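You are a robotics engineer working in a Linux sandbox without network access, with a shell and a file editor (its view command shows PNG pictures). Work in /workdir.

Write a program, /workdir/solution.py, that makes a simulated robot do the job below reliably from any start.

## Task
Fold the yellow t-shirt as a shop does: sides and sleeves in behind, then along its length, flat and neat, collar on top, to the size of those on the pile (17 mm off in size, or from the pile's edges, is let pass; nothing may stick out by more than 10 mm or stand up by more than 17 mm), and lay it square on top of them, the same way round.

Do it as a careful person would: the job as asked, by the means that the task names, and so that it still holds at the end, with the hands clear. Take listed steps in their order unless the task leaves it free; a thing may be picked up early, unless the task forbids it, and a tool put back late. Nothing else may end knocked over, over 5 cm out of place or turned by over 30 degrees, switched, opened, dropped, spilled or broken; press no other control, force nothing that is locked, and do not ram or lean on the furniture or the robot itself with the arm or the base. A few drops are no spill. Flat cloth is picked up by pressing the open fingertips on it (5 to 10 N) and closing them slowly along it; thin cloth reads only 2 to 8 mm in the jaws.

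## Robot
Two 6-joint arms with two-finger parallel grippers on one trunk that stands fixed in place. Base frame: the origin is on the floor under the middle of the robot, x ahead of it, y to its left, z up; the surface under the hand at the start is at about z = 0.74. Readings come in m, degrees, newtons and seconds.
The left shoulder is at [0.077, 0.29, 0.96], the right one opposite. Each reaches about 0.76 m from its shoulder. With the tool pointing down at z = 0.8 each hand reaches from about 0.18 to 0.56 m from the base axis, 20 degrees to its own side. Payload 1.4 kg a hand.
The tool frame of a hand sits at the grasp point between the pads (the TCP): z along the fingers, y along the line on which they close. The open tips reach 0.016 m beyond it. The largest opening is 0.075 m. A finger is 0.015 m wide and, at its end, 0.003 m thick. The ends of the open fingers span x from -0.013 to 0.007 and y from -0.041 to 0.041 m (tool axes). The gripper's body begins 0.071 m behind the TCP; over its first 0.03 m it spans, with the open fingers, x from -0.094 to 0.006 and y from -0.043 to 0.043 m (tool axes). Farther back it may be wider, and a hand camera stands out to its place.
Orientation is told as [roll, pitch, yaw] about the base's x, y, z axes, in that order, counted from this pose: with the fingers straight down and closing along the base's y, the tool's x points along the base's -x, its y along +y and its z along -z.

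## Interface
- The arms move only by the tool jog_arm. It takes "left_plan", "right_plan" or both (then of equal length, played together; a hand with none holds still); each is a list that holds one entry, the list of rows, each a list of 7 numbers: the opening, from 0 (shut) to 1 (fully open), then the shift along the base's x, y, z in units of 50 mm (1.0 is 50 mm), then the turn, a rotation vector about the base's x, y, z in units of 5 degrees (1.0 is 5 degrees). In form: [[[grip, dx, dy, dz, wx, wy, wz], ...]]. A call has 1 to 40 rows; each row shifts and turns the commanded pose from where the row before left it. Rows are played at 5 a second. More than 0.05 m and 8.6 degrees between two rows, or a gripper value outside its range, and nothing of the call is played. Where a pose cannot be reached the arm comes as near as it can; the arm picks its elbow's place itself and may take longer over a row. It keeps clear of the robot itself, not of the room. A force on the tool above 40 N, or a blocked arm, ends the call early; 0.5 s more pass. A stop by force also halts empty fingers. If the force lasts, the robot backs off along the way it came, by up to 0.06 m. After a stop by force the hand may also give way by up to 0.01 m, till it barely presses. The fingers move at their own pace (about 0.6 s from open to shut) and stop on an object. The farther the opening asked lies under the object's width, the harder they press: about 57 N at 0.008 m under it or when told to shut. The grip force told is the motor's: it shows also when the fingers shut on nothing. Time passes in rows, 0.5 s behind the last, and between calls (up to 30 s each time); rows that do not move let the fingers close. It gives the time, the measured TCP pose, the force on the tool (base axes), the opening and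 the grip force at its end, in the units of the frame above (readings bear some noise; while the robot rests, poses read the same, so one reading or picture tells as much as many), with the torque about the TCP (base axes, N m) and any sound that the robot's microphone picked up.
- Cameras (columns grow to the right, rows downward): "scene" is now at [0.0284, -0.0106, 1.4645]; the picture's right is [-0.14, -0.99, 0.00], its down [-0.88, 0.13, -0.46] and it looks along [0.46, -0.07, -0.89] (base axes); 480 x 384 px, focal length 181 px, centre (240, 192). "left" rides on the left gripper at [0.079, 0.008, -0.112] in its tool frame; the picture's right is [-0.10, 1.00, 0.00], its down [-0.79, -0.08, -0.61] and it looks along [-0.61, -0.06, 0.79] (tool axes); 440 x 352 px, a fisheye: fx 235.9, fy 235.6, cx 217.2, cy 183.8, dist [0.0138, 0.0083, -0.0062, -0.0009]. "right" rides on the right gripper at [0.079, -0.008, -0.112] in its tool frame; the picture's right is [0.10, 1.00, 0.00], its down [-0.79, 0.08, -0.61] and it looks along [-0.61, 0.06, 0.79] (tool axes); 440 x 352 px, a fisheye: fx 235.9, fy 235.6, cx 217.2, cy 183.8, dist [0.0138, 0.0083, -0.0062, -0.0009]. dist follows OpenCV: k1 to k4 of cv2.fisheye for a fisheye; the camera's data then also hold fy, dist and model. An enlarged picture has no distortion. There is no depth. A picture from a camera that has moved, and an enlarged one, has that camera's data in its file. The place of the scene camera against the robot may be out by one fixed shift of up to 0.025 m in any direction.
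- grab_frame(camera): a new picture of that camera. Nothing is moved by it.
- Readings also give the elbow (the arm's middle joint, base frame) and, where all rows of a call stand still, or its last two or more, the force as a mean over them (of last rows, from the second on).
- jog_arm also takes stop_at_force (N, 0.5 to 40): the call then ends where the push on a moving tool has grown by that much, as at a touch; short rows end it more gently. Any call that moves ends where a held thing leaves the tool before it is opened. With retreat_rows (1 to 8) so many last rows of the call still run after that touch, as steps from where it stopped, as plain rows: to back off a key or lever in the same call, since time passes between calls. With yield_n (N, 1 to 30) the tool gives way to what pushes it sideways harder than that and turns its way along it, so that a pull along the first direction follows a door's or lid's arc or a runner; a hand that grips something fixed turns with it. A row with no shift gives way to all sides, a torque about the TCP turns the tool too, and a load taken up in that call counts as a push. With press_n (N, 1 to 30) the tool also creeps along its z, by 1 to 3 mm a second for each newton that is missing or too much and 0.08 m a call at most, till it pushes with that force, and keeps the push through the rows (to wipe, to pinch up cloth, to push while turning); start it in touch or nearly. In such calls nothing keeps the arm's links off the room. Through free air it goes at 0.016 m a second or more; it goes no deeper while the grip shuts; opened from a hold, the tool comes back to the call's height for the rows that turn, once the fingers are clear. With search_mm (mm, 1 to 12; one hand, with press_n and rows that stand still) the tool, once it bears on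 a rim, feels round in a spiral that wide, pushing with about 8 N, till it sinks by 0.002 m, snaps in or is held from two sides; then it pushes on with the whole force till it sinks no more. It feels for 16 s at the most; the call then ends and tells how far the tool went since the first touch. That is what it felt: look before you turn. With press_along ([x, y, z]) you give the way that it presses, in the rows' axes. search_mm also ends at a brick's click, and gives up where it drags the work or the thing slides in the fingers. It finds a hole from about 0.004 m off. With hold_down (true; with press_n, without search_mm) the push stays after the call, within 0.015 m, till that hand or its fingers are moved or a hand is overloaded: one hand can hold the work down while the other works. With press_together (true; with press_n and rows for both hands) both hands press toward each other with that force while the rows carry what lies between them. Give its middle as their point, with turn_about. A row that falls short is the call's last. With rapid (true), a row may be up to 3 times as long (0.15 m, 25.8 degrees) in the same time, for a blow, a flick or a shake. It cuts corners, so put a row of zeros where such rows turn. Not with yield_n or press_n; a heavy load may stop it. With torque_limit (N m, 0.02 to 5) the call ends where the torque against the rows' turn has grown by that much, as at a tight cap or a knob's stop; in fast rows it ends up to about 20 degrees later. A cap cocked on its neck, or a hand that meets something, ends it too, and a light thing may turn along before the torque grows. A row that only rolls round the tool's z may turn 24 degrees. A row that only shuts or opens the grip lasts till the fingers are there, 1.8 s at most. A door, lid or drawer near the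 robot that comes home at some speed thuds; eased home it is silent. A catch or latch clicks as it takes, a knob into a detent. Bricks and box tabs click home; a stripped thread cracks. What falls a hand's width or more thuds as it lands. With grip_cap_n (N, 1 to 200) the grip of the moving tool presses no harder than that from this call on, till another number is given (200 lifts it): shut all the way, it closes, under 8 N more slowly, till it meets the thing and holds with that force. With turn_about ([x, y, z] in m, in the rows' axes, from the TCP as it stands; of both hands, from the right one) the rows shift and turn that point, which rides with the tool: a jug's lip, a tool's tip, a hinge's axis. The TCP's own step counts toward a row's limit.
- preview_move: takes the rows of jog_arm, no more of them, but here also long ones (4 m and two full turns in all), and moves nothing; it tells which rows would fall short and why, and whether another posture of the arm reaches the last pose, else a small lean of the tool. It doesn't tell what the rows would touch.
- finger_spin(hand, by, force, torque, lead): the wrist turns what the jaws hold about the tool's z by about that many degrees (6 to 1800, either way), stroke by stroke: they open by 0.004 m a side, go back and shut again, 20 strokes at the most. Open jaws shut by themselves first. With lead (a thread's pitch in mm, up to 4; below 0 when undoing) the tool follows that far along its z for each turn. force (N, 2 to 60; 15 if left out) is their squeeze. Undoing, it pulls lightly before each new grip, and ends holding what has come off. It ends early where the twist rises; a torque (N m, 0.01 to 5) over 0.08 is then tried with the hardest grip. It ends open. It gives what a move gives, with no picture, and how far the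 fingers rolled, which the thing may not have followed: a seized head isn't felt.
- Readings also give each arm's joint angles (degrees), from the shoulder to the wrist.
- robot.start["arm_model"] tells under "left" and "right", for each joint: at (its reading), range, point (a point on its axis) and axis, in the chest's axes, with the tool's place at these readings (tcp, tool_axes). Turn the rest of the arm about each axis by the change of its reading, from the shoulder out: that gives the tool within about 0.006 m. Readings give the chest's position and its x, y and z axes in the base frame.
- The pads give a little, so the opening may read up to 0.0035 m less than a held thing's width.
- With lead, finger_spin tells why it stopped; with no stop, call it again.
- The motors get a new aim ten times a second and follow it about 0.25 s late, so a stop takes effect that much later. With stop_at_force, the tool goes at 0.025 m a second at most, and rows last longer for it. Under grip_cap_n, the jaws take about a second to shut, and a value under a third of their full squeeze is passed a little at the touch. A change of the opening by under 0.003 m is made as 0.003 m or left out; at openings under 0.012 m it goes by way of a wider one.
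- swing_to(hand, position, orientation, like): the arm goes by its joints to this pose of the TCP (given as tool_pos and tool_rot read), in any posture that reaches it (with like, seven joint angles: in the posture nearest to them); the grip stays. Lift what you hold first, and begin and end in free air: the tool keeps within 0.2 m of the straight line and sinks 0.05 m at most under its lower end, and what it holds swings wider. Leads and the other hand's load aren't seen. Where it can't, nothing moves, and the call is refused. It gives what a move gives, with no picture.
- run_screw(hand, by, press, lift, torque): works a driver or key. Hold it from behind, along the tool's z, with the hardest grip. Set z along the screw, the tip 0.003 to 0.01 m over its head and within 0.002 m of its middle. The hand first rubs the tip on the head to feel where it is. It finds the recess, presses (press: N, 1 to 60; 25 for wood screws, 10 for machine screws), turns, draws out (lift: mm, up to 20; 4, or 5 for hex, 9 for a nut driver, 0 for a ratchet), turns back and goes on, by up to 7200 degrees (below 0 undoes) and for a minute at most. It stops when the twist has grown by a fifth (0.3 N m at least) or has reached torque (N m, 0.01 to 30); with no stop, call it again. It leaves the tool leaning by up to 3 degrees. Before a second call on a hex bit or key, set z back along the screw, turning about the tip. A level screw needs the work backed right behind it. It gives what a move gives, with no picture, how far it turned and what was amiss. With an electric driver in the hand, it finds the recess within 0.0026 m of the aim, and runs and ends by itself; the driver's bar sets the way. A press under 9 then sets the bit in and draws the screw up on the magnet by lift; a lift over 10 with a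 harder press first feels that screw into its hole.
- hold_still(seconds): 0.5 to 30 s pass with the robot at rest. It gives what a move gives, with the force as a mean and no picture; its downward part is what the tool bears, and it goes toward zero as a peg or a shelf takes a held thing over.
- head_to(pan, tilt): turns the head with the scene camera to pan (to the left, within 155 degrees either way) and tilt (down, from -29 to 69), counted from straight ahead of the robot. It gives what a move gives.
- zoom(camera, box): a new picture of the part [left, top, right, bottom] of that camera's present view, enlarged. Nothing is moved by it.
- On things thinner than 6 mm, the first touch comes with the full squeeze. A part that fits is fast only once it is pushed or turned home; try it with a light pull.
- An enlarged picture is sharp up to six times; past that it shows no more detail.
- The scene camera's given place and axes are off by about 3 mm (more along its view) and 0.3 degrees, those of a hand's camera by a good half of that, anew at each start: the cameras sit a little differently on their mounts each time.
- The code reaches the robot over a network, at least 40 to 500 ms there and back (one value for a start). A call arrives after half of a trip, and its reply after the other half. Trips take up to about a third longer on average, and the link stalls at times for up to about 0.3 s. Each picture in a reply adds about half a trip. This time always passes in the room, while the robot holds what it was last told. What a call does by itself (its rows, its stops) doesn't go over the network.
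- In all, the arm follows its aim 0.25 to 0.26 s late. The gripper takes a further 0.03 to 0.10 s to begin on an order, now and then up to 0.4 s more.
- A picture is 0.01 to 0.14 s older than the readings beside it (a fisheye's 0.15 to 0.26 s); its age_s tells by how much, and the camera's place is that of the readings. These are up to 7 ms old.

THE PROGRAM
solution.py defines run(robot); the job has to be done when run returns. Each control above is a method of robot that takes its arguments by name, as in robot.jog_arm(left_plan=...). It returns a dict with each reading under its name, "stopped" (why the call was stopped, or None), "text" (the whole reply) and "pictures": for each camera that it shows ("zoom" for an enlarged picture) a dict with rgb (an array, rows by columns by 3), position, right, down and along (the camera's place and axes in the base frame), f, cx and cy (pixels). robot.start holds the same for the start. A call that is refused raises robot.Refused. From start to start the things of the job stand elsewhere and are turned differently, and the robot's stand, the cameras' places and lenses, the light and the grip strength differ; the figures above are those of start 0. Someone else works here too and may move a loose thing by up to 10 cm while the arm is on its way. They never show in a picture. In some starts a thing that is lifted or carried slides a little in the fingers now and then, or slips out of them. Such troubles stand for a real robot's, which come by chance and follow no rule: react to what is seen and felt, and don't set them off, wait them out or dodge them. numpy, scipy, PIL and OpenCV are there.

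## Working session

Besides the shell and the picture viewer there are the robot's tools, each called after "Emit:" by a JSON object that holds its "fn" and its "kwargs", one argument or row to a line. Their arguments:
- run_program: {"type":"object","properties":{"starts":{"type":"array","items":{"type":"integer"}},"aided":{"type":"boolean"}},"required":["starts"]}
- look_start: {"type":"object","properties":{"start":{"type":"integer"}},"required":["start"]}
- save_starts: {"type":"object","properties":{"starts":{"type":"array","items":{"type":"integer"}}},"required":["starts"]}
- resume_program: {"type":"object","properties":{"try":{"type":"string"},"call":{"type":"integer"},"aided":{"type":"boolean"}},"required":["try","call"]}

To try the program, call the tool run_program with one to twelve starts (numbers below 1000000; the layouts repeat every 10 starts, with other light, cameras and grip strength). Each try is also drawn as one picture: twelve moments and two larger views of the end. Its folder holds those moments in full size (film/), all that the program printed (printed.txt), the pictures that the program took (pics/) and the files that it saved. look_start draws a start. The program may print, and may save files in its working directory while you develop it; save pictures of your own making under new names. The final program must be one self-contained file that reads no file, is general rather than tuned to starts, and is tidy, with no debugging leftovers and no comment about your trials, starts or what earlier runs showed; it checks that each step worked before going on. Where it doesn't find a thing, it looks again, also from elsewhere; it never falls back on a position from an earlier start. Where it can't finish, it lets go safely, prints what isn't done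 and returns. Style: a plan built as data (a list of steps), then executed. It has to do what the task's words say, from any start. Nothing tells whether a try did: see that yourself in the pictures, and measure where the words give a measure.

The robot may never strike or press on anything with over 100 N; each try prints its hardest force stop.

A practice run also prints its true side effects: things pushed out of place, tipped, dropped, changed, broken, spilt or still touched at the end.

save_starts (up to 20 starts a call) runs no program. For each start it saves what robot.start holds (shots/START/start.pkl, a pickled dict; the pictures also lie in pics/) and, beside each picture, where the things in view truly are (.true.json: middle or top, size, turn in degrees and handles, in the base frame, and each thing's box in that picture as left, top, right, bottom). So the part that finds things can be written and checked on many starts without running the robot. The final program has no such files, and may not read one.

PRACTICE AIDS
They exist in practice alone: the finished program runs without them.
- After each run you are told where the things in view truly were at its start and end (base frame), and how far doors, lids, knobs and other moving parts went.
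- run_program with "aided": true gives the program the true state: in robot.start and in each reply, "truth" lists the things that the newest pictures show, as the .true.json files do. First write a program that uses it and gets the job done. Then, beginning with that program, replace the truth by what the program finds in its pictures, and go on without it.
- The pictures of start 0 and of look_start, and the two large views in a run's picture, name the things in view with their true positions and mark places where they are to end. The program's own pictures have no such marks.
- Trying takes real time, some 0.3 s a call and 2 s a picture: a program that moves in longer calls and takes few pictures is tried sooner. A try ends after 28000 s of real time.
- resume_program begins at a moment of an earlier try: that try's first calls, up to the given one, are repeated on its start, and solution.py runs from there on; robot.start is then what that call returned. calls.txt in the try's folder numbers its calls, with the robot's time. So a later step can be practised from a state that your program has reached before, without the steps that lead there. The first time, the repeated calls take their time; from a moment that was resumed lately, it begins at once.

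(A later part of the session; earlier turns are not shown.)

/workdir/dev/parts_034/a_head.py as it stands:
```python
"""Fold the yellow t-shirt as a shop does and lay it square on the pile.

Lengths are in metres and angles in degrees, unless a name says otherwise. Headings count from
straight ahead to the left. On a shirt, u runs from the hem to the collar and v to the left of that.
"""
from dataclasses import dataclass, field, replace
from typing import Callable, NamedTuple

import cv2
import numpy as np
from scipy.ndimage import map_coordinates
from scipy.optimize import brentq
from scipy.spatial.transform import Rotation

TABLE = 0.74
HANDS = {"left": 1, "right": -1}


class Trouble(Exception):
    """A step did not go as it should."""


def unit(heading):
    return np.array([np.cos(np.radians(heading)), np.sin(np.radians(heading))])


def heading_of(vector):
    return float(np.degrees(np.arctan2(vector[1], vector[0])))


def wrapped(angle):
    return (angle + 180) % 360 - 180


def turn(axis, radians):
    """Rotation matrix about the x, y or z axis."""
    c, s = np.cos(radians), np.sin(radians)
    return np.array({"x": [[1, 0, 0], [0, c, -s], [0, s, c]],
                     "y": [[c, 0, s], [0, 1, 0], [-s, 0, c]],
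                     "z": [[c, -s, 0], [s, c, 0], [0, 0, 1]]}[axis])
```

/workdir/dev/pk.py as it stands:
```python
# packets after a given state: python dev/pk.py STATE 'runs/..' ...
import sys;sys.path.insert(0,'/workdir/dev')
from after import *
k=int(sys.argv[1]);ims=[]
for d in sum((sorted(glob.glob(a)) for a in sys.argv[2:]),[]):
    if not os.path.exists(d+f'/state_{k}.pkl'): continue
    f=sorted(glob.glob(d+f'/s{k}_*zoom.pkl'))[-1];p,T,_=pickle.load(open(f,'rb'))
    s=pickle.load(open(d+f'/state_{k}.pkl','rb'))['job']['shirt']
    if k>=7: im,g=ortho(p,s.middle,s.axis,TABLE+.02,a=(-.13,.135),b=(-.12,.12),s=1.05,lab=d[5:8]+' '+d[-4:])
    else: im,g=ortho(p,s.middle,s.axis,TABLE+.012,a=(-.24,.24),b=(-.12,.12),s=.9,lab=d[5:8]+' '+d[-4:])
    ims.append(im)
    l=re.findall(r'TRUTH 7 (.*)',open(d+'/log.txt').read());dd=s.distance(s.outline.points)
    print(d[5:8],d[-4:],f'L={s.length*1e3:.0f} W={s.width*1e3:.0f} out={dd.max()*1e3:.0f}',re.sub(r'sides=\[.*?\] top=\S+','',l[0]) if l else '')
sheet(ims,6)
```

Emit:
{"fn": "run_program", "kwargs": {
  "starts": [1200,1201,1202,1203,1204,1205,1206,1207,1208,1209,1211,1219],
  "aided": true
}}

```text
start 1200: the program ran to its end; ended at 304 s after 127 calls; force stops 0; side effects: none; picture: runs/056_start1200/film.png
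truly, at the start (base frame, m): yellow t-shirt middle [0.549, -0.022, 0.742], its own corners (two of the hem, then the upper outer ends) [[0.32, -0.191, 0.742], [0.316, 0.142, 0.742], [0.661, 0.232, 0.743], [0.667, -0.273, 0.743]], the middle of its top edge [0.752, -0.019, 0.742], 100% lying open; folded green t-shirt middle [0.484, -0.418, 0.78], turned -74.0 degrees; folded blue t-shirt middle [0.493, -0.406, 0.759], turned -76.0 degrees; linen board middle [0.488, -0.412, 0.744], turned -75.0 degrees
truly, at the end (base frame, m): yellow t-shirt middle [0.467, -0.422, 0.803], its own corners (two of the hem, then the upper outer ends) [[0.551, -0.377, 0.803], [0.562, -0.411, 0.801], [0.489, -0.399, 0.804], [0.456, -0.386, 0.8]], the middle of its top edge [0.57, -0.384, 0.794], 26% lying open; folded green t-shirt middle [0.468, -0.421, 0.78], turned -72.0 degrees; folded blue t-shirt middle [0.486, -0.408, 0.759], turned -74.0 degrees; linen board middle [0.482, -0.414, 0.744], turned -72.0 degrees

start 1201: the program ran to its end; ended at 249 s after 137 calls; force stops 0; side effects: none; picture: runs/056_start1201/film.png
truly, at the start (base frame, m): yellow t-shirt middle [0.525, 0.045, 0.742], its own corners (two of the hem, then the upper outer ends) [[0.255, -0.048, 0.742], [0.35, 0.271, 0.742], [0.707, 0.255, 0.743], [0.563, -0.229, 0.743]], the middle of its top edge [0.719, -0.012, 0.742], 100% lying open; folded green t-shirt middle [0.436, -0.368, 0.78], turned -77.0 degrees; folded blue t-shirt middle [0.447, -0.356, 0.759], turned -79.0 degrees; linen board middle [0.44, -0.363, 0.744], turned -78.0 degrees
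truly, at the end (base frame, m): yellow t-shirt middle [0.437, -0.372, 0.802], its own corners (two of the hem, then the upper outer ends) [[0.53, -0.34, 0.801], [0.533, -0.388, 0.801], [0.477, -0.337, 0.8], [0.431, -0.305, 0.799]], the middle of its top edge [0.543, -0.353, 0.794], 27% lying open; folded green t-shirt middle [0.44, -0.373, 0.78], turned -83.0 degrees; folded blue t-shirt middle [0.458, -0.363, 0.759], turned -85.0 degrees; linen board middle [0.452, -0.368, 0.744], turned -84.0 degrees

start 1202: the program ran to its end; ended at 314 s after 135 calls; force stops 0; side effects: none; picture: runs/056_start1202/film.png
truly, at the start (base frame, m): yellow t-shirt middle [0.525, 0.061, 0.742], its own corners (two of the hem, then the upper outer ends) [[0.25, -0.014, 0.742], [0.366, 0.298, 0.742], [0.721, 0.257, 0.743], [0.544, -0.216, 0.743]], the middle of its top edge [0.715, -0.01, 0.742], 100% lying open; folded green t-shirt middle [0.503, -0.437, 0.78], turned -70.0 degrees; folded blue t-shirt middle [0.511, -0.427, 0.759], turned -73.0 degrees; linen board middle [0.506, -0.431, 0.744], turned -71.0 degrees
truly, at the end (base frame, m): yellow t-shirt middle [0.491, -0.442, 0.802], its own corners (two of the hem, then the upper outer ends) [[0.568, -0.391, 0.801], [0.58, -0.432, 0.8], [0.507, -0.455, 0.798], [0.455, -0.359, 0.794]], the middle of its top edge [0.593, -0.401, 0.792], 27% lying open; folded green t-shirt middle [0.497, -0.439, 0.78], turned -71.0 degrees; folded blue t-shirt middle [0.511, -0.428, 0.759], turned -73.0 degrees; linen board middle [0.508, -0.432, 0.744], turned -71.0 degrees

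start 1203: the program ran to its end; ended at 272 s after 131 calls; force stops 0; side effects: none; picture: runs/056_start1203/film.png
truly, at the start (base frame, m): yellow t-shirt middle [0.497, 0.123, 0.742], its own corners (two of the hem, then the upper outer ends) [[0.274, -0.055, 0.742], [0.257, 0.278, 0.742], [0.599, 0.381, 0.743], [0.625, -0.123, 0.743]], the middle of its top edge [0.7, 0.134, 0.742], 100% lying open; folded green t-shirt middle [0.45, -0.359, 0.78], turned -103.0 degrees; folded blue t-shirt middle [0.46, -0.36, 0.759], turned -105.0 degrees; linen board middle [0.456, -0.356, 0.744], turned -104.0 degrees
truly, at the end (base frame, m): yellow t-shirt middle [0.45, -0.358, 0.802], its own corners (two of the hem, then the upper outer ends) [[0.54, -0.354, 0.802], [0.538, -0.395, 0.801], [0.466, -0.367, 0.795], [0.499, -0.322, 0.799]], the middle of its top edge [0.553, -0.388, 0.79], 27% lying open; folded green t-shirt middle [0.443, -0.358, 0.78], turned -101.0 degrees; folded blue t-shirt middle [0.464, -0.361, 0.759], turned -104.0 degrees; linen board middle [0.463, -0.357, 0.744], turned -103.0 degrees

start 1204: the program ran to its end; ended at 235 s after 127 calls; force stops 0; side effects: none; picture: runs/056_start1204/film.png
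truly, at the start (base frame, m): yellow t-shirt middle [0.497, 0.01, 0.742], its own corners (two of the hem, then the upper outer ends) [[0.29, -0.186, 0.742], [0.245, 0.144, 0.742], [0.577, 0.275, 0.743], [0.645, -0.225, 0.743]], the middle of its top edge [0.698, 0.037, 0.742], 100% lying open; folded green t-shirt middle [0.469, -0.4, 0.78], turned -98.0 degrees; folded blue t-shirt middle [0.479, -0.404, 0.759], turned -100.0 degrees; linen board middle [0.475, -0.396, 0.744], turned -99.0 degrees
truly, at the end (base frame, m): yellow t-shirt middle [0.464, -0.388, 0.803], its own corners (two of the hem, then the upper outer ends) [[0.554, -0.387, 0.804], [0.549, -0.424, 0.801], [0.472, -0.393, 0.796], [0.502, -0.336, 0.799]], the middle of its top edge [0.573, -0.407, 0.789], 26% lying open; folded green t-shirt middle [0.46, -0.393, 0.78], turned -99.0 degrees; folded blue t-shirt middle [0.481, -0.397, 0.759], turned -102.0 degrees; linen board middle [0.478, -0.39, 0.744], turned -100.0 degrees

start 1205: the program ran to its end; ended at 324 s after 143 calls; force stops 0; side effects: none; picture: runs/056_start1205/film.png
truly, at the start (base frame, m): yellow t-shirt middle [0.465, 0.05, 0.742], its own corners (two of the hem, then the upper outer ends) [[0.186, -0.008, 0.742], [0.32, 0.296, 0.742], [0.671, 0.235, 0.743], [0.468, -0.227, 0.743]], the middle of its top edge [0.65, -0.031, 0.742], 100% lying open; folded green t-shirt middle [0.433, -0.383, 0.78], turned -89.0 degrees; folded blue t-shirt middle [0.443, -0.379, 0.759], turned -91.0 degrees; linen board middle [0.438, -0.378, 0.744], turned -90.0 degrees
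truly, at the end (base frame, m): yellow t-shirt middle [0.425, -0.382, 0.802], its own corners (two of the hem, then the upper outer ends) [[0.499, -0.376, 0.8], [0.509, -0.406, 0.8], [0.441, -0.381, 0.801], [0.462, -0.321, 0.8]], the middle of its top edge [0.54, -0.39, 0.792], 28% lying open; folded green t-shirt middle [0.445, -0.387, 0.78], turned -93.0 degrees; folded blue t-shirt middle [0.455, -0.386, 0.759], turned -95.0 degrees; linen board middle [0.451, -0.382, 0.744], turned -94.0 degrees

start 1206: the program ran to its end; ended at 252 s after 135 calls; force stops 0; side effects: none; picture: runs/056_start1206/film.png
truly, at the start (base frame, m): yellow t-shirt middle [0.473, 0.041, 0.742], its own corners (two of the hem, then the upper outer ends) [[0.267, -0.157, 0.742], [0.22, 0.173, 0.742], [0.551, 0.307, 0.743], [0.622, -0.193, 0.743]], the middle of its top edge [0.674, 0.07, 0.742], 100% lying open
truly, at the end (base frame, m): yellow t-shirt middle [0.497, -0.387, 0.802], its own corners (two of the hem, then the upper outer ends) [[0.588, -0.363, 0.801], [0.585, -0.402, 0.802], [0.543, -0.353, 0.8], [0.489, -0.31, 0.799]], the middle of its top edge [0.606, -0.394, 0.792], 27% lying open; folded green t-shirt middle [0.501, -0.389, 0.78], turned -91.0 degrees; folded blue t-shirt middle [0.518, -0.389, 0.759], turned -93.0 degrees; linen board middle [0.514, -0.388, 0.744], turned -92.0 degrees

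start 1207: the program ran to its end; ended at 299 s after 152 calls; force stops 0; side effects: none; picture: runs/056_start1207/film.png
truly, at the start (base frame, m): yellow t-shirt middle [0.481, 0.055, 0.742], its own corners (two of the hem, then the upper outer ends) [[0.239, -0.095, 0.742], [0.262, 0.237, 0.742], [0.613, 0.298, 0.743], [0.578, -0.205, 0.743]], the middle of its top edge [0.683, 0.041, 0.742], 100% lying open; folded green t-shirt middle [0.473, -0.439, 0.78], turned -120.0 degrees; folded blue t-shirt middle [0.482, -0.436, 0.759], turned -122.0 degrees; linen board middle [0.48, -0.438, 0.744], turned -121.0 degrees
truly, at the end (base frame, m): yellow t-shirt middle [0.478, -0.433, 0.802], its own corners (two of the hem, then the upper outer ends) [[0.571, -0.452, 0.801], [0.553, -0.481, 0.8], [0.48, -0.445, 0.796], [0.504, -0.377, 0.799]], the middle of its top edge [0.58, -0.474, 0.792], 27% lying open; folded green t-shirt middle [0.487, -0.438, 0.78], turned -113.0 degrees; folded blue t-shirt middle [0.5, -0.436, 0.759], turned -116.0 degrees; linen board middle [0.497, -0.44, 0.744], turned -114.0 degrees

start 1208: the program ran to its end; ended at 330 s after 137 calls; force stops 0; side effects: none; picture: runs/056_start1208/film.png
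truly, at the start (base frame, m): yellow t-shirt middle [0.513, 0.041, 0.742], its own corners (two of the hem, then the upper outer ends) [[0.239, -0.039, 0.742], [0.35, 0.275, 0.742], [0.705, 0.241, 0.743], [0.537, -0.235, 0.743]], the middle of its top edge [0.704, -0.026, 0.742], 100% lying open; folded green t-shirt middle [0.412, -0.434, 0.78], turned -89.0 degrees; folded blue t-shirt middle [0.422, -0.43, 0.759], turned -92.0 degrees; linen board middle [0.417, -0.429, 0.744], turned -91.0 degrees
truly, at the end (base frame, m): yellow t-shirt middle [0.396, -0.429, 0.802], its own corners (two of the hem, then the upper outer ends) [[0.474, -0.409, 0.801], [0.475, -0.45, 0.8], [0.426, -0.436, 0.796], [0.421, -0.371, 0.799]], the middle of its top edge [0.512, -0.437, 0.792], 28% lying open; folded green t-shirt middle [0.413, -0.433, 0.78], turned -93.0 degrees; folded blue t-shirt middle [0.423, -0.432, 0.759], turned -95.0 degrees; linen board middle [0.418, -0.428, 0.744], turned -94.0 degrees

start 1209: the program ran to its end; ended at 324 s after 155 calls; force stops 0; side effects: none; picture: runs/056_start1209/film.png
truly, at the start (base frame, m): yellow t-shirt middle [0.549, 0.052, 0.742], its own corners (two of the hem, then the upper outer ends) [[0.401, -0.193, 0.742], [0.27, 0.113, 0.742], [0.555, 0.329, 0.743], [0.753, -0.135, 0.743]], the middle of its top edge [0.735, 0.132, 0.742], 100% lying open; folded green t-shirt middle [0.514, -0.449, 0.78], turned -63.0 degrees; folded blue t-shirt middle [0.52, -0.444, 0.759], turned -65.0 degrees
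truly, at the end (base frame, m): yellow t-shirt middle [0.513, -0.463, 0.802], its own corners (two of the hem, then the upper outer ends) [[0.588, -0.413, 0.801], [0.606, -0.457, 0.801], [0.56, -0.497, 0.799], [0.544, -0.432, 0.799]], the middle of its top edge [0.614, -0.421, 0.79], 28% lying open; folded green t-shirt middle [0.508, -0.461, 0.78], turned -68.0 degrees; folded blue t-shirt middle [0.525, -0.449, 0.759], turned -70.0 degrees; linen board middle [0.523, -0.449, 0.744], turned -68.0 degrees

start 1211: the program ran to its end; ended at 269 s after 145 calls; force stops 0; side effects: none; picture: runs/056_start1211/film.png
truly, at the start (base frame, m): yellow t-shirt middle [0.525, 0.045, 0.742], its own corners (two of the hem, then the upper outer ends) [[0.255, -0.048, 0.742], [0.35, 0.271, 0.742], [0.707, 0.255, 0.743], [0.563, -0.229, 0.743]], the middle of its top edge [0.719, -0.012, 0.742], 100% lying open; folded green t-shirt middle [0.436, -0.368, 0.78], turned -77.0 degrees; folded blue t-shirt middle [0.447, -0.356, 0.759], turned -79.0 degrees; linen board middle [0.44, -0.363, 0.744], turned -78.0 degrees
truly, at the end (base frame, m): yellow t-shirt middle [0.444, -0.371, 0.802], its own corners (two of the hem, then the upper outer ends) [[0.525, -0.34, 0.81], [0.539, -0.378, 0.8], [0.478, -0.383, 0.797], [0.443, -0.291, 0.802]], the middle of its top edge [0.547, -0.35, 0.799], 27% lying open; folded green t-shirt middle [0.447, -0.376, 0.78], turned -80.0 degrees; folded blue t-shirt middle [0.466, -0.362, 0.759], turned -83.0 degrees; linen board middle [0.46, -0.368, 0.744], turned -81.0 degrees

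start 1219: the program ran to its end; ended at 307 s after 161 calls; force stops 0; side effects: none; picture: runs/056_start1219/film.png
truly, at the start (base frame, m): yellow t-shirt middle [0.549, 0.052, 0.742], its own corners (two of the hem, then the upper outer ends) [[0.401, -0.193, 0.742], [0.27, 0.113, 0.742], [0.555, 0.329, 0.743], [0.753, -0.135, 0.743]], the middle of its top edge [0.735, 0.132, 0.742], 100% lying open; folded green t-shirt middle [0.514, -0.449, 0.78], turned -63.0 degrees; folded blue t-shirt middle [0.52, -0.444, 0.759], turned -65.0 degrees; linen board middle [0.516, -0.442, 0.744], turned -64.0 degrees
truly, at the end (base frame, m): yellow t-shirt middle [0.522, -0.45, 0.802], its own corners (two of the hem, then the upper outer ends) [[0.595, -0.408, 0.8], [0.612, -0.448, 0.799], [0.564, -0.434, 0.805], [0.561, -0.393, 0.799]], the middle of its top edge [0.628, -0.407, 0.792], 28% lying open; folded green t-shirt middle [0.53, -0.441, 0.78], turned -68.0 degrees; folded blue t-shirt middle [0.539, -0.432, 0.759], turned -71.0 degrees; linen board middle [0.534, -0.433, 0.744], turned -70.0 degrees
```

```bash
cd /workdir; grep -E "STOP|PRINT|IGNORED|FAULT" runs/056*/log.txt | cut -c1-200; python dev/pushes.py 'runs/056*' 2>/dev/null; python dev/pk.py 7 'runs/056*' | cut -c1-105; cp dev/m.png dev/m2.png; python dev/after.py laid 'runs/056*'; grep -h "TRUTH 12" runs/056*/log.txt | sed 's/.*blue=/blue=/' | cut -c1-200
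```

```text
056 1200 way  -191> -189 side    4 bend -0.2>-0.3 est-true [-1.1  1.7  0.4]
056 1201 way  -158> -162 side    8 bend  0.4> 0.3 est-true [-1.8  3.   2.5]
056 1202 way  -196> -194 side   14 bend  0.1>-0.2 est-true [-0.7  3.2  3. ]
056 1203 way  -179> -177 side    7 bend  3.7> 3.8 est-true [ 2.9 -3.5 -0.2]
056 1204 way  -177> -173 side    7 bend  3.3> 3.3 est-true [ 2.8 -4.3 -0.2]
056 1205 way  -163> -167 side   17 bend  1.4> 1.3 est-true [1.1 1.  2.8]
056 1206 way  -190> -159 side    5 bend  3.7> 4.1 est-true [ 6.7 -2.3  1.1]
056 1206 way   -30>  -25 side    4 bend  1.4>-0.0 est-true [-4.4  5.1  1.4]
056 1207 way  -158> -146 side    9 bend  3.7> 3.7 est-true [ 4.1 -7.   2.6]
056 1207 way  -161> -153 side    9 bend  3.7> 3.5 est-true [-1.6 -4.2  2.1]
056 1208 way  -185> -183 side    5 bend  0.9> 0.9 est-true [0.5 0.9 1.8]
056 1209 way  -204> -206 side   11 bend -0.5>-0.3 est-true [-1.5  6.9 -0.1]
056 1211 way  -154> -160 side   10 bend  0.2>-0.0 est-true [-3.1  3.4  1. ]
056 1219 way  -203> -199 side   19 bend  0.0>-0.1 est-true [-4.9  2.5  2.7]
laid 0 dir 1 13 short -0.6 10.0 side -8.3 3.2 dbend 0.11 0.09 est [ 0.2 -0.5  0. ] [0.8 1.8 0.1]
laid 1 dir -1 13 short 4.0 9.1 side 9.6 4.3 dbend -0.03 0.17 est [0.3 0.1 1.5] [3.1 3.8 1.2]
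056 1200 L=223 W=172 out=11 hemspread=33 neck-hem lateral=-1 along=23  cuffs=[[20.0, 12.2], [-4.6, 38.6]]
056 1201 L=225 W=177 out=10 hemspread=43 neck-hem lateral=1 along=7  cuffs=[[37.3, 27.1], [-3.7, 69.2]] n
056 1202 L=224 W=174 out=8 hemspread=32 neck-hem lateral=-12 along=35  cuffs=[[-0.8, -17.0], [-9.7, 88.5]
056 1203 L=226 W=174 out=12 hemspread=35 neck-hem lateral=12 along=27  cuffs=[[5.8, -6.5], [31.5, 40.6]] 
056 1204 L=228 W=170 out=5 hemspread=27 neck-hem lateral=-4 along=35  cuffs=[[0.0, 0.5], [23.6, 56.5]] ne
056 1205 L=230 W=177 out=5 hemspread=24 neck-hem lateral=9 along=40  cuffs=[[7.6, 0.8], [29.8, 60.7]] nec
056 1206 L=221 W=175 out=13 hemspread=31 neck-hem lateral=2 along=26  cuffs=[[39.8, 31.9], [-15.6, 78.8]]
056 1207 L=220 W=174 out=12 hemspread=26 neck-hem lateral=-12 along=28  cuffs=[[-4.9, -8.7], [-1.1, 60.2]
056 1208 L=225 W=178 out=12 hemspread=37 neck-hem lateral=4 along=40  cuffs=[[22.0, -5.7], [19.5, 60.3]] 
056 1209 L=229 W=187 out=10 hemspread=43 neck-hem lateral=-1 along=35  cuffs=[[19.1, -51.4], [31.7, 12.7]
056 1211 L=227 W=180 out=15 hemspread=40 neck-hem lateral=-13 along=20  cuffs=[[22.7, -19.6], [7.1, 78.2]
056 1219 L=226 W=175 out=16 hemspread=37 neck-hem lateral=8 along=36  cuffs=[[38.9, -3.0], [51.8, 38.2]] 
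056 1200 edges n/f/r/l [ -1. -10.  -0.  -2.] LW [213. 180.] seat [-4. -2.  1.] before LW [223. 177. 222.] at [312.  16.   3.]
056 1201 edges n/f/r/l [ 4. -6. -2.  5.] LW [215. 188.] seat [-2.  0.  1.] before LW [230. 185. 224.] at [297.  20.   8.]
056 1202 edges n/f/r/l [-2. -7. -2.  5.] LW [217. 192.] seat [-4. -2.  2.] before LW [231. 182. 225.] at [306.   9.   1.]
056 1203 edges n/f/r/l [  1. -12.  -5.  -1.] LW [209. 185.] seat [-5. -2. -0.] before LW [230. 180. 225.] at [305.  13.   2.]
056 1204 edges n/f/r/l [ 1. -6.  2.  1.] LW [215. 180.] seat [-4. -0.  1.] before LW [230. 174. 228.] at [302.   3.  -1.]
056 1205 edges n/f/r/l [-11. -10.  -2.   6.] LW [225. 190.] seat [-10.  -1.   1.] before LW [234. 183. 231.] at [301.  -1.   1.]
056 1206 edges n/f/r/l [-1.  0. -6.  5.] LW [222. 192.] seat [-3. -0.  0.] before LW [222. 180. 221.] at [302. -15.  -1.]
056 1207 edges n/f/r/l [-4. -8. -2.  4.] LW [218. 187.] seat [-5. -3.  2.] before LW [227. 183. 221.] at [301.  14.   1.]
056 1208 edges n/f/r/l [-7. -3. -6.  1.] LW [226. 188.] seat [-4. -3.  0.] before LW [233. 184. 226.] at [305.   4.   2.]
056 1209 edges n/f/r/l [ -2. -12.  -7.   6.] LW [211. 196.] seat [-7. -1. -1.] before LW [233. 193. 229.] at [295.   7.  -1.]
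056 1211 edges n/f/r/l [ 1. -7.  0.  6.] LW [216. 190.] seat [-5.  1.  1.] before LW [232. 183. 224.] at [295.  11.   2.]
056 1219 edges n/f/r/l [-1. -3. -8.  4.] LW [222. 194.] seat [-2. -5.  1.] before LW [231. 183. 227.] at [297.   4.  -2.]
[ -1.8  -7.   -3.1   3.3 217.5 188.6  -4.5  -1.4   0.7 229.8 182.3 225.2 301.5   7.2   1.3]
[3.8 3.5 3.1 2.7 5.  4.7 2.2 1.4 0.7 3.7 4.4 3.  4.9 9.  2.4]
blue=[22, 9] yellow=[-2, 1] box=[[-107, 76], [-99, -87], [106, -87], [95, 90]] hem=[[92, 17], [92, -18]] neck=[108, 6] top=0.823
blue=[19, 7] yellow=[-3, 3] box=[[-107, 79], [-101, -86], [103, -82], [88, 102]] hem=[[92, 23], [89, -25]] neck=[104, 8] top=0.822
blue=[19, 10] yellow=[-7, 1] box=[[-108, 76], [-103, -89], [104, -84], [87, 99]] hem=[[82, 24], [80, -19]] neck=[102, 6] top=0.823
blue=[24, 9] yellow=[7, 1] box=[[-95, 81], [-97, -81], [112, -93], [107, 90]] hem=[[94, 23], [100, -18]] neck=[114, -8] top=0.822
blue=[24, 10] yellow=[3, 6] box=[[-98, 83], [-97, -82], [113, -77], [105, 95]] hem=[[92, 20], [92, -17]] neck=[114, 3] top=0.823
blue=[13, 10] yellow=[-20, 3] box=[[-125, 80], [-121, -85], [91, -84], [77, 105]] hem=[[53, 13], [65, -17]] neck=[95, 2] top=0.821
blue=[19, 8] yellow=[-5, 2] box=[[-106, 77], [-100, -86], [104, -90], [97, 84]] hem=[[86, 27], [84, -11]] neck=[104, -2] top=0.822
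blue=[17, 9] yellow=[-11, 3] box=[[-112, 81], [-108, -86], [98, -86], [82, 102]] hem=[[83, 22], [77, -12]] neck=[98, 6] top=0.824
blue=[14, 9] yellow=[-17, 4] box=[[-119, 78], [-114, -86], [89, -94], [87, 98]] hem=[[61, 27], [64, -14]] neck=[100, 0] top=0.824
blue=[23, 8] yellow=[3, -2] box=[[-93, 92], [-101, -84], [107, -91], [101, 96]] hem=[[92, 14], [92, -33]] neck=[112, -4] top=0.82
blue=[21, 6] yellow=[-2, 5] box=[[-103, 84], [-101, -90], [95, -90], [93, 97]] hem=[[83, 21], [91, -18]] neck=[103, 8] top=0.824
blue=[14, 10] yellow=[-11, -4] box=[[-111, 78], [-105, -90], [100, -84], [88, 100]] hem=[[72, 9], [73, -35]] neck=[103, -2] top=0.823
```

View /workdir/dev/m.png

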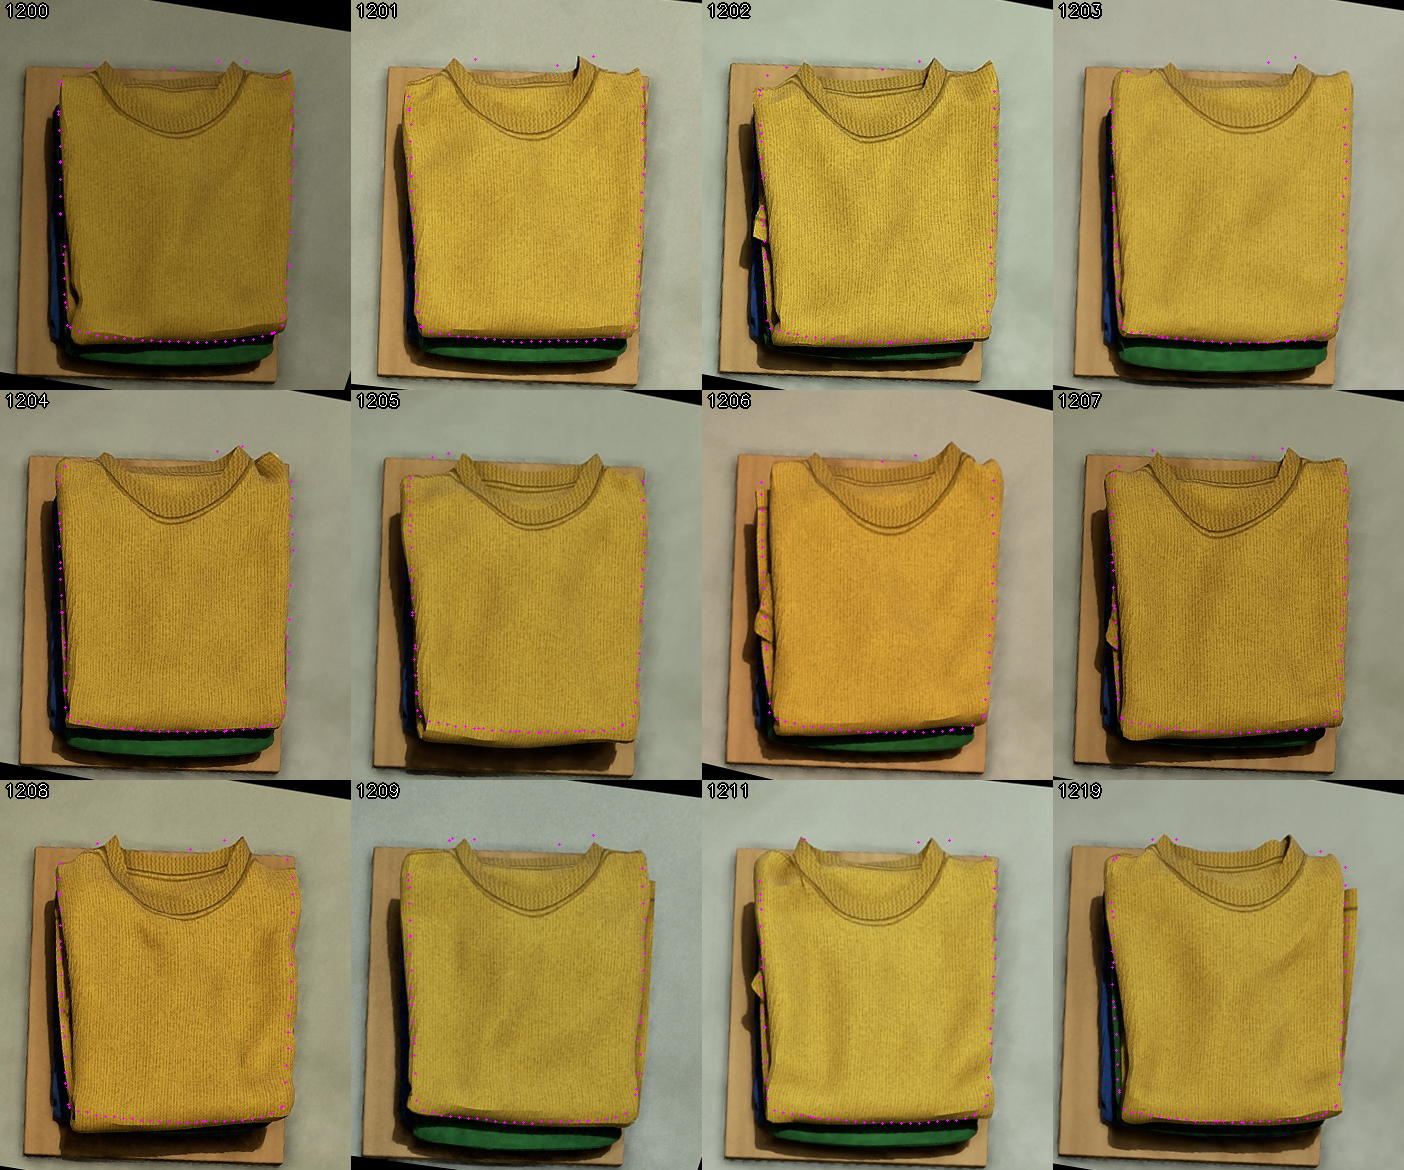

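```bash
cd /workdir; wc -l dev/parts/*.py; cat dev/parts/a_head.py
```

```text
   57 dev/parts/a_head.py
  167 dev/parts/b_arm.py
  224 dev/parts/c_see.py
   84 dev/parts/d_cal.py
  121 dev/parts/e_body.py
  528 dev/parts/f_job.py
 1181 total
"""Fold the yellow t-shirt as a shop does and lay it square on the pile.

The shirt is folded on the table. As only one hand reaches the pile, its board is then pushed in front of the
robot, the packet is pulled up onto it with both hands, and the board is pushed back into its place.

Lengths are in metres and angles in degrees, unless a name says otherwise. Headings count from straight ahead
to the left. On a shirt, u runs from the hem to the collar and v to the left of that.
"""
from contextlib import suppress
from dataclasses import dataclass, field, replace
from itertools import product
from typing import Callable, NamedTuple

import cv2
import numpy as np
from numpy.linalg import norm
from scipy.ndimage import map_coordinates
from scipy.optimize import brentq, least_squares
from scipy.spatial.transform import Rotation

TABLE = 0.74
HANDS = {"left": 1, "right": -1}


class Trouble(Exception):
    """A step did not go as it should, but may be tried again."""


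class Impasse(Exception):
    """A step did not go as it should, and cannot be mended."""


def unit(heading):
    return np.array([np.cos(np.radians(heading)), np.sin(np.radians(heading))])


def axes(heading):
    """The directions along a heading and to its left, as rows."""
    return np.array([unit(heading), unit(heading + 90)])


def heading_of(vector):
    return float(np.degrees(np.arctan2(vector[1], vector[0])))


def wrapped(angle):
    return (angle + 180) % 360 - 180


def turn(axis, radians):
    """Rotation matrix about the x, y or z axis."""
    c, s = np.cos(radians), np.sin(radians)
    return np.array({"x": [[1, 0, 0], [0, c, -s], [0, s, c]],
                     "y": [[c, 0, s], [0, 1, 0], [-s, 0, c]],
                     "z": [[c, -s, 0], [s, c, 0], [0, 0, 1]]}[axis])
```

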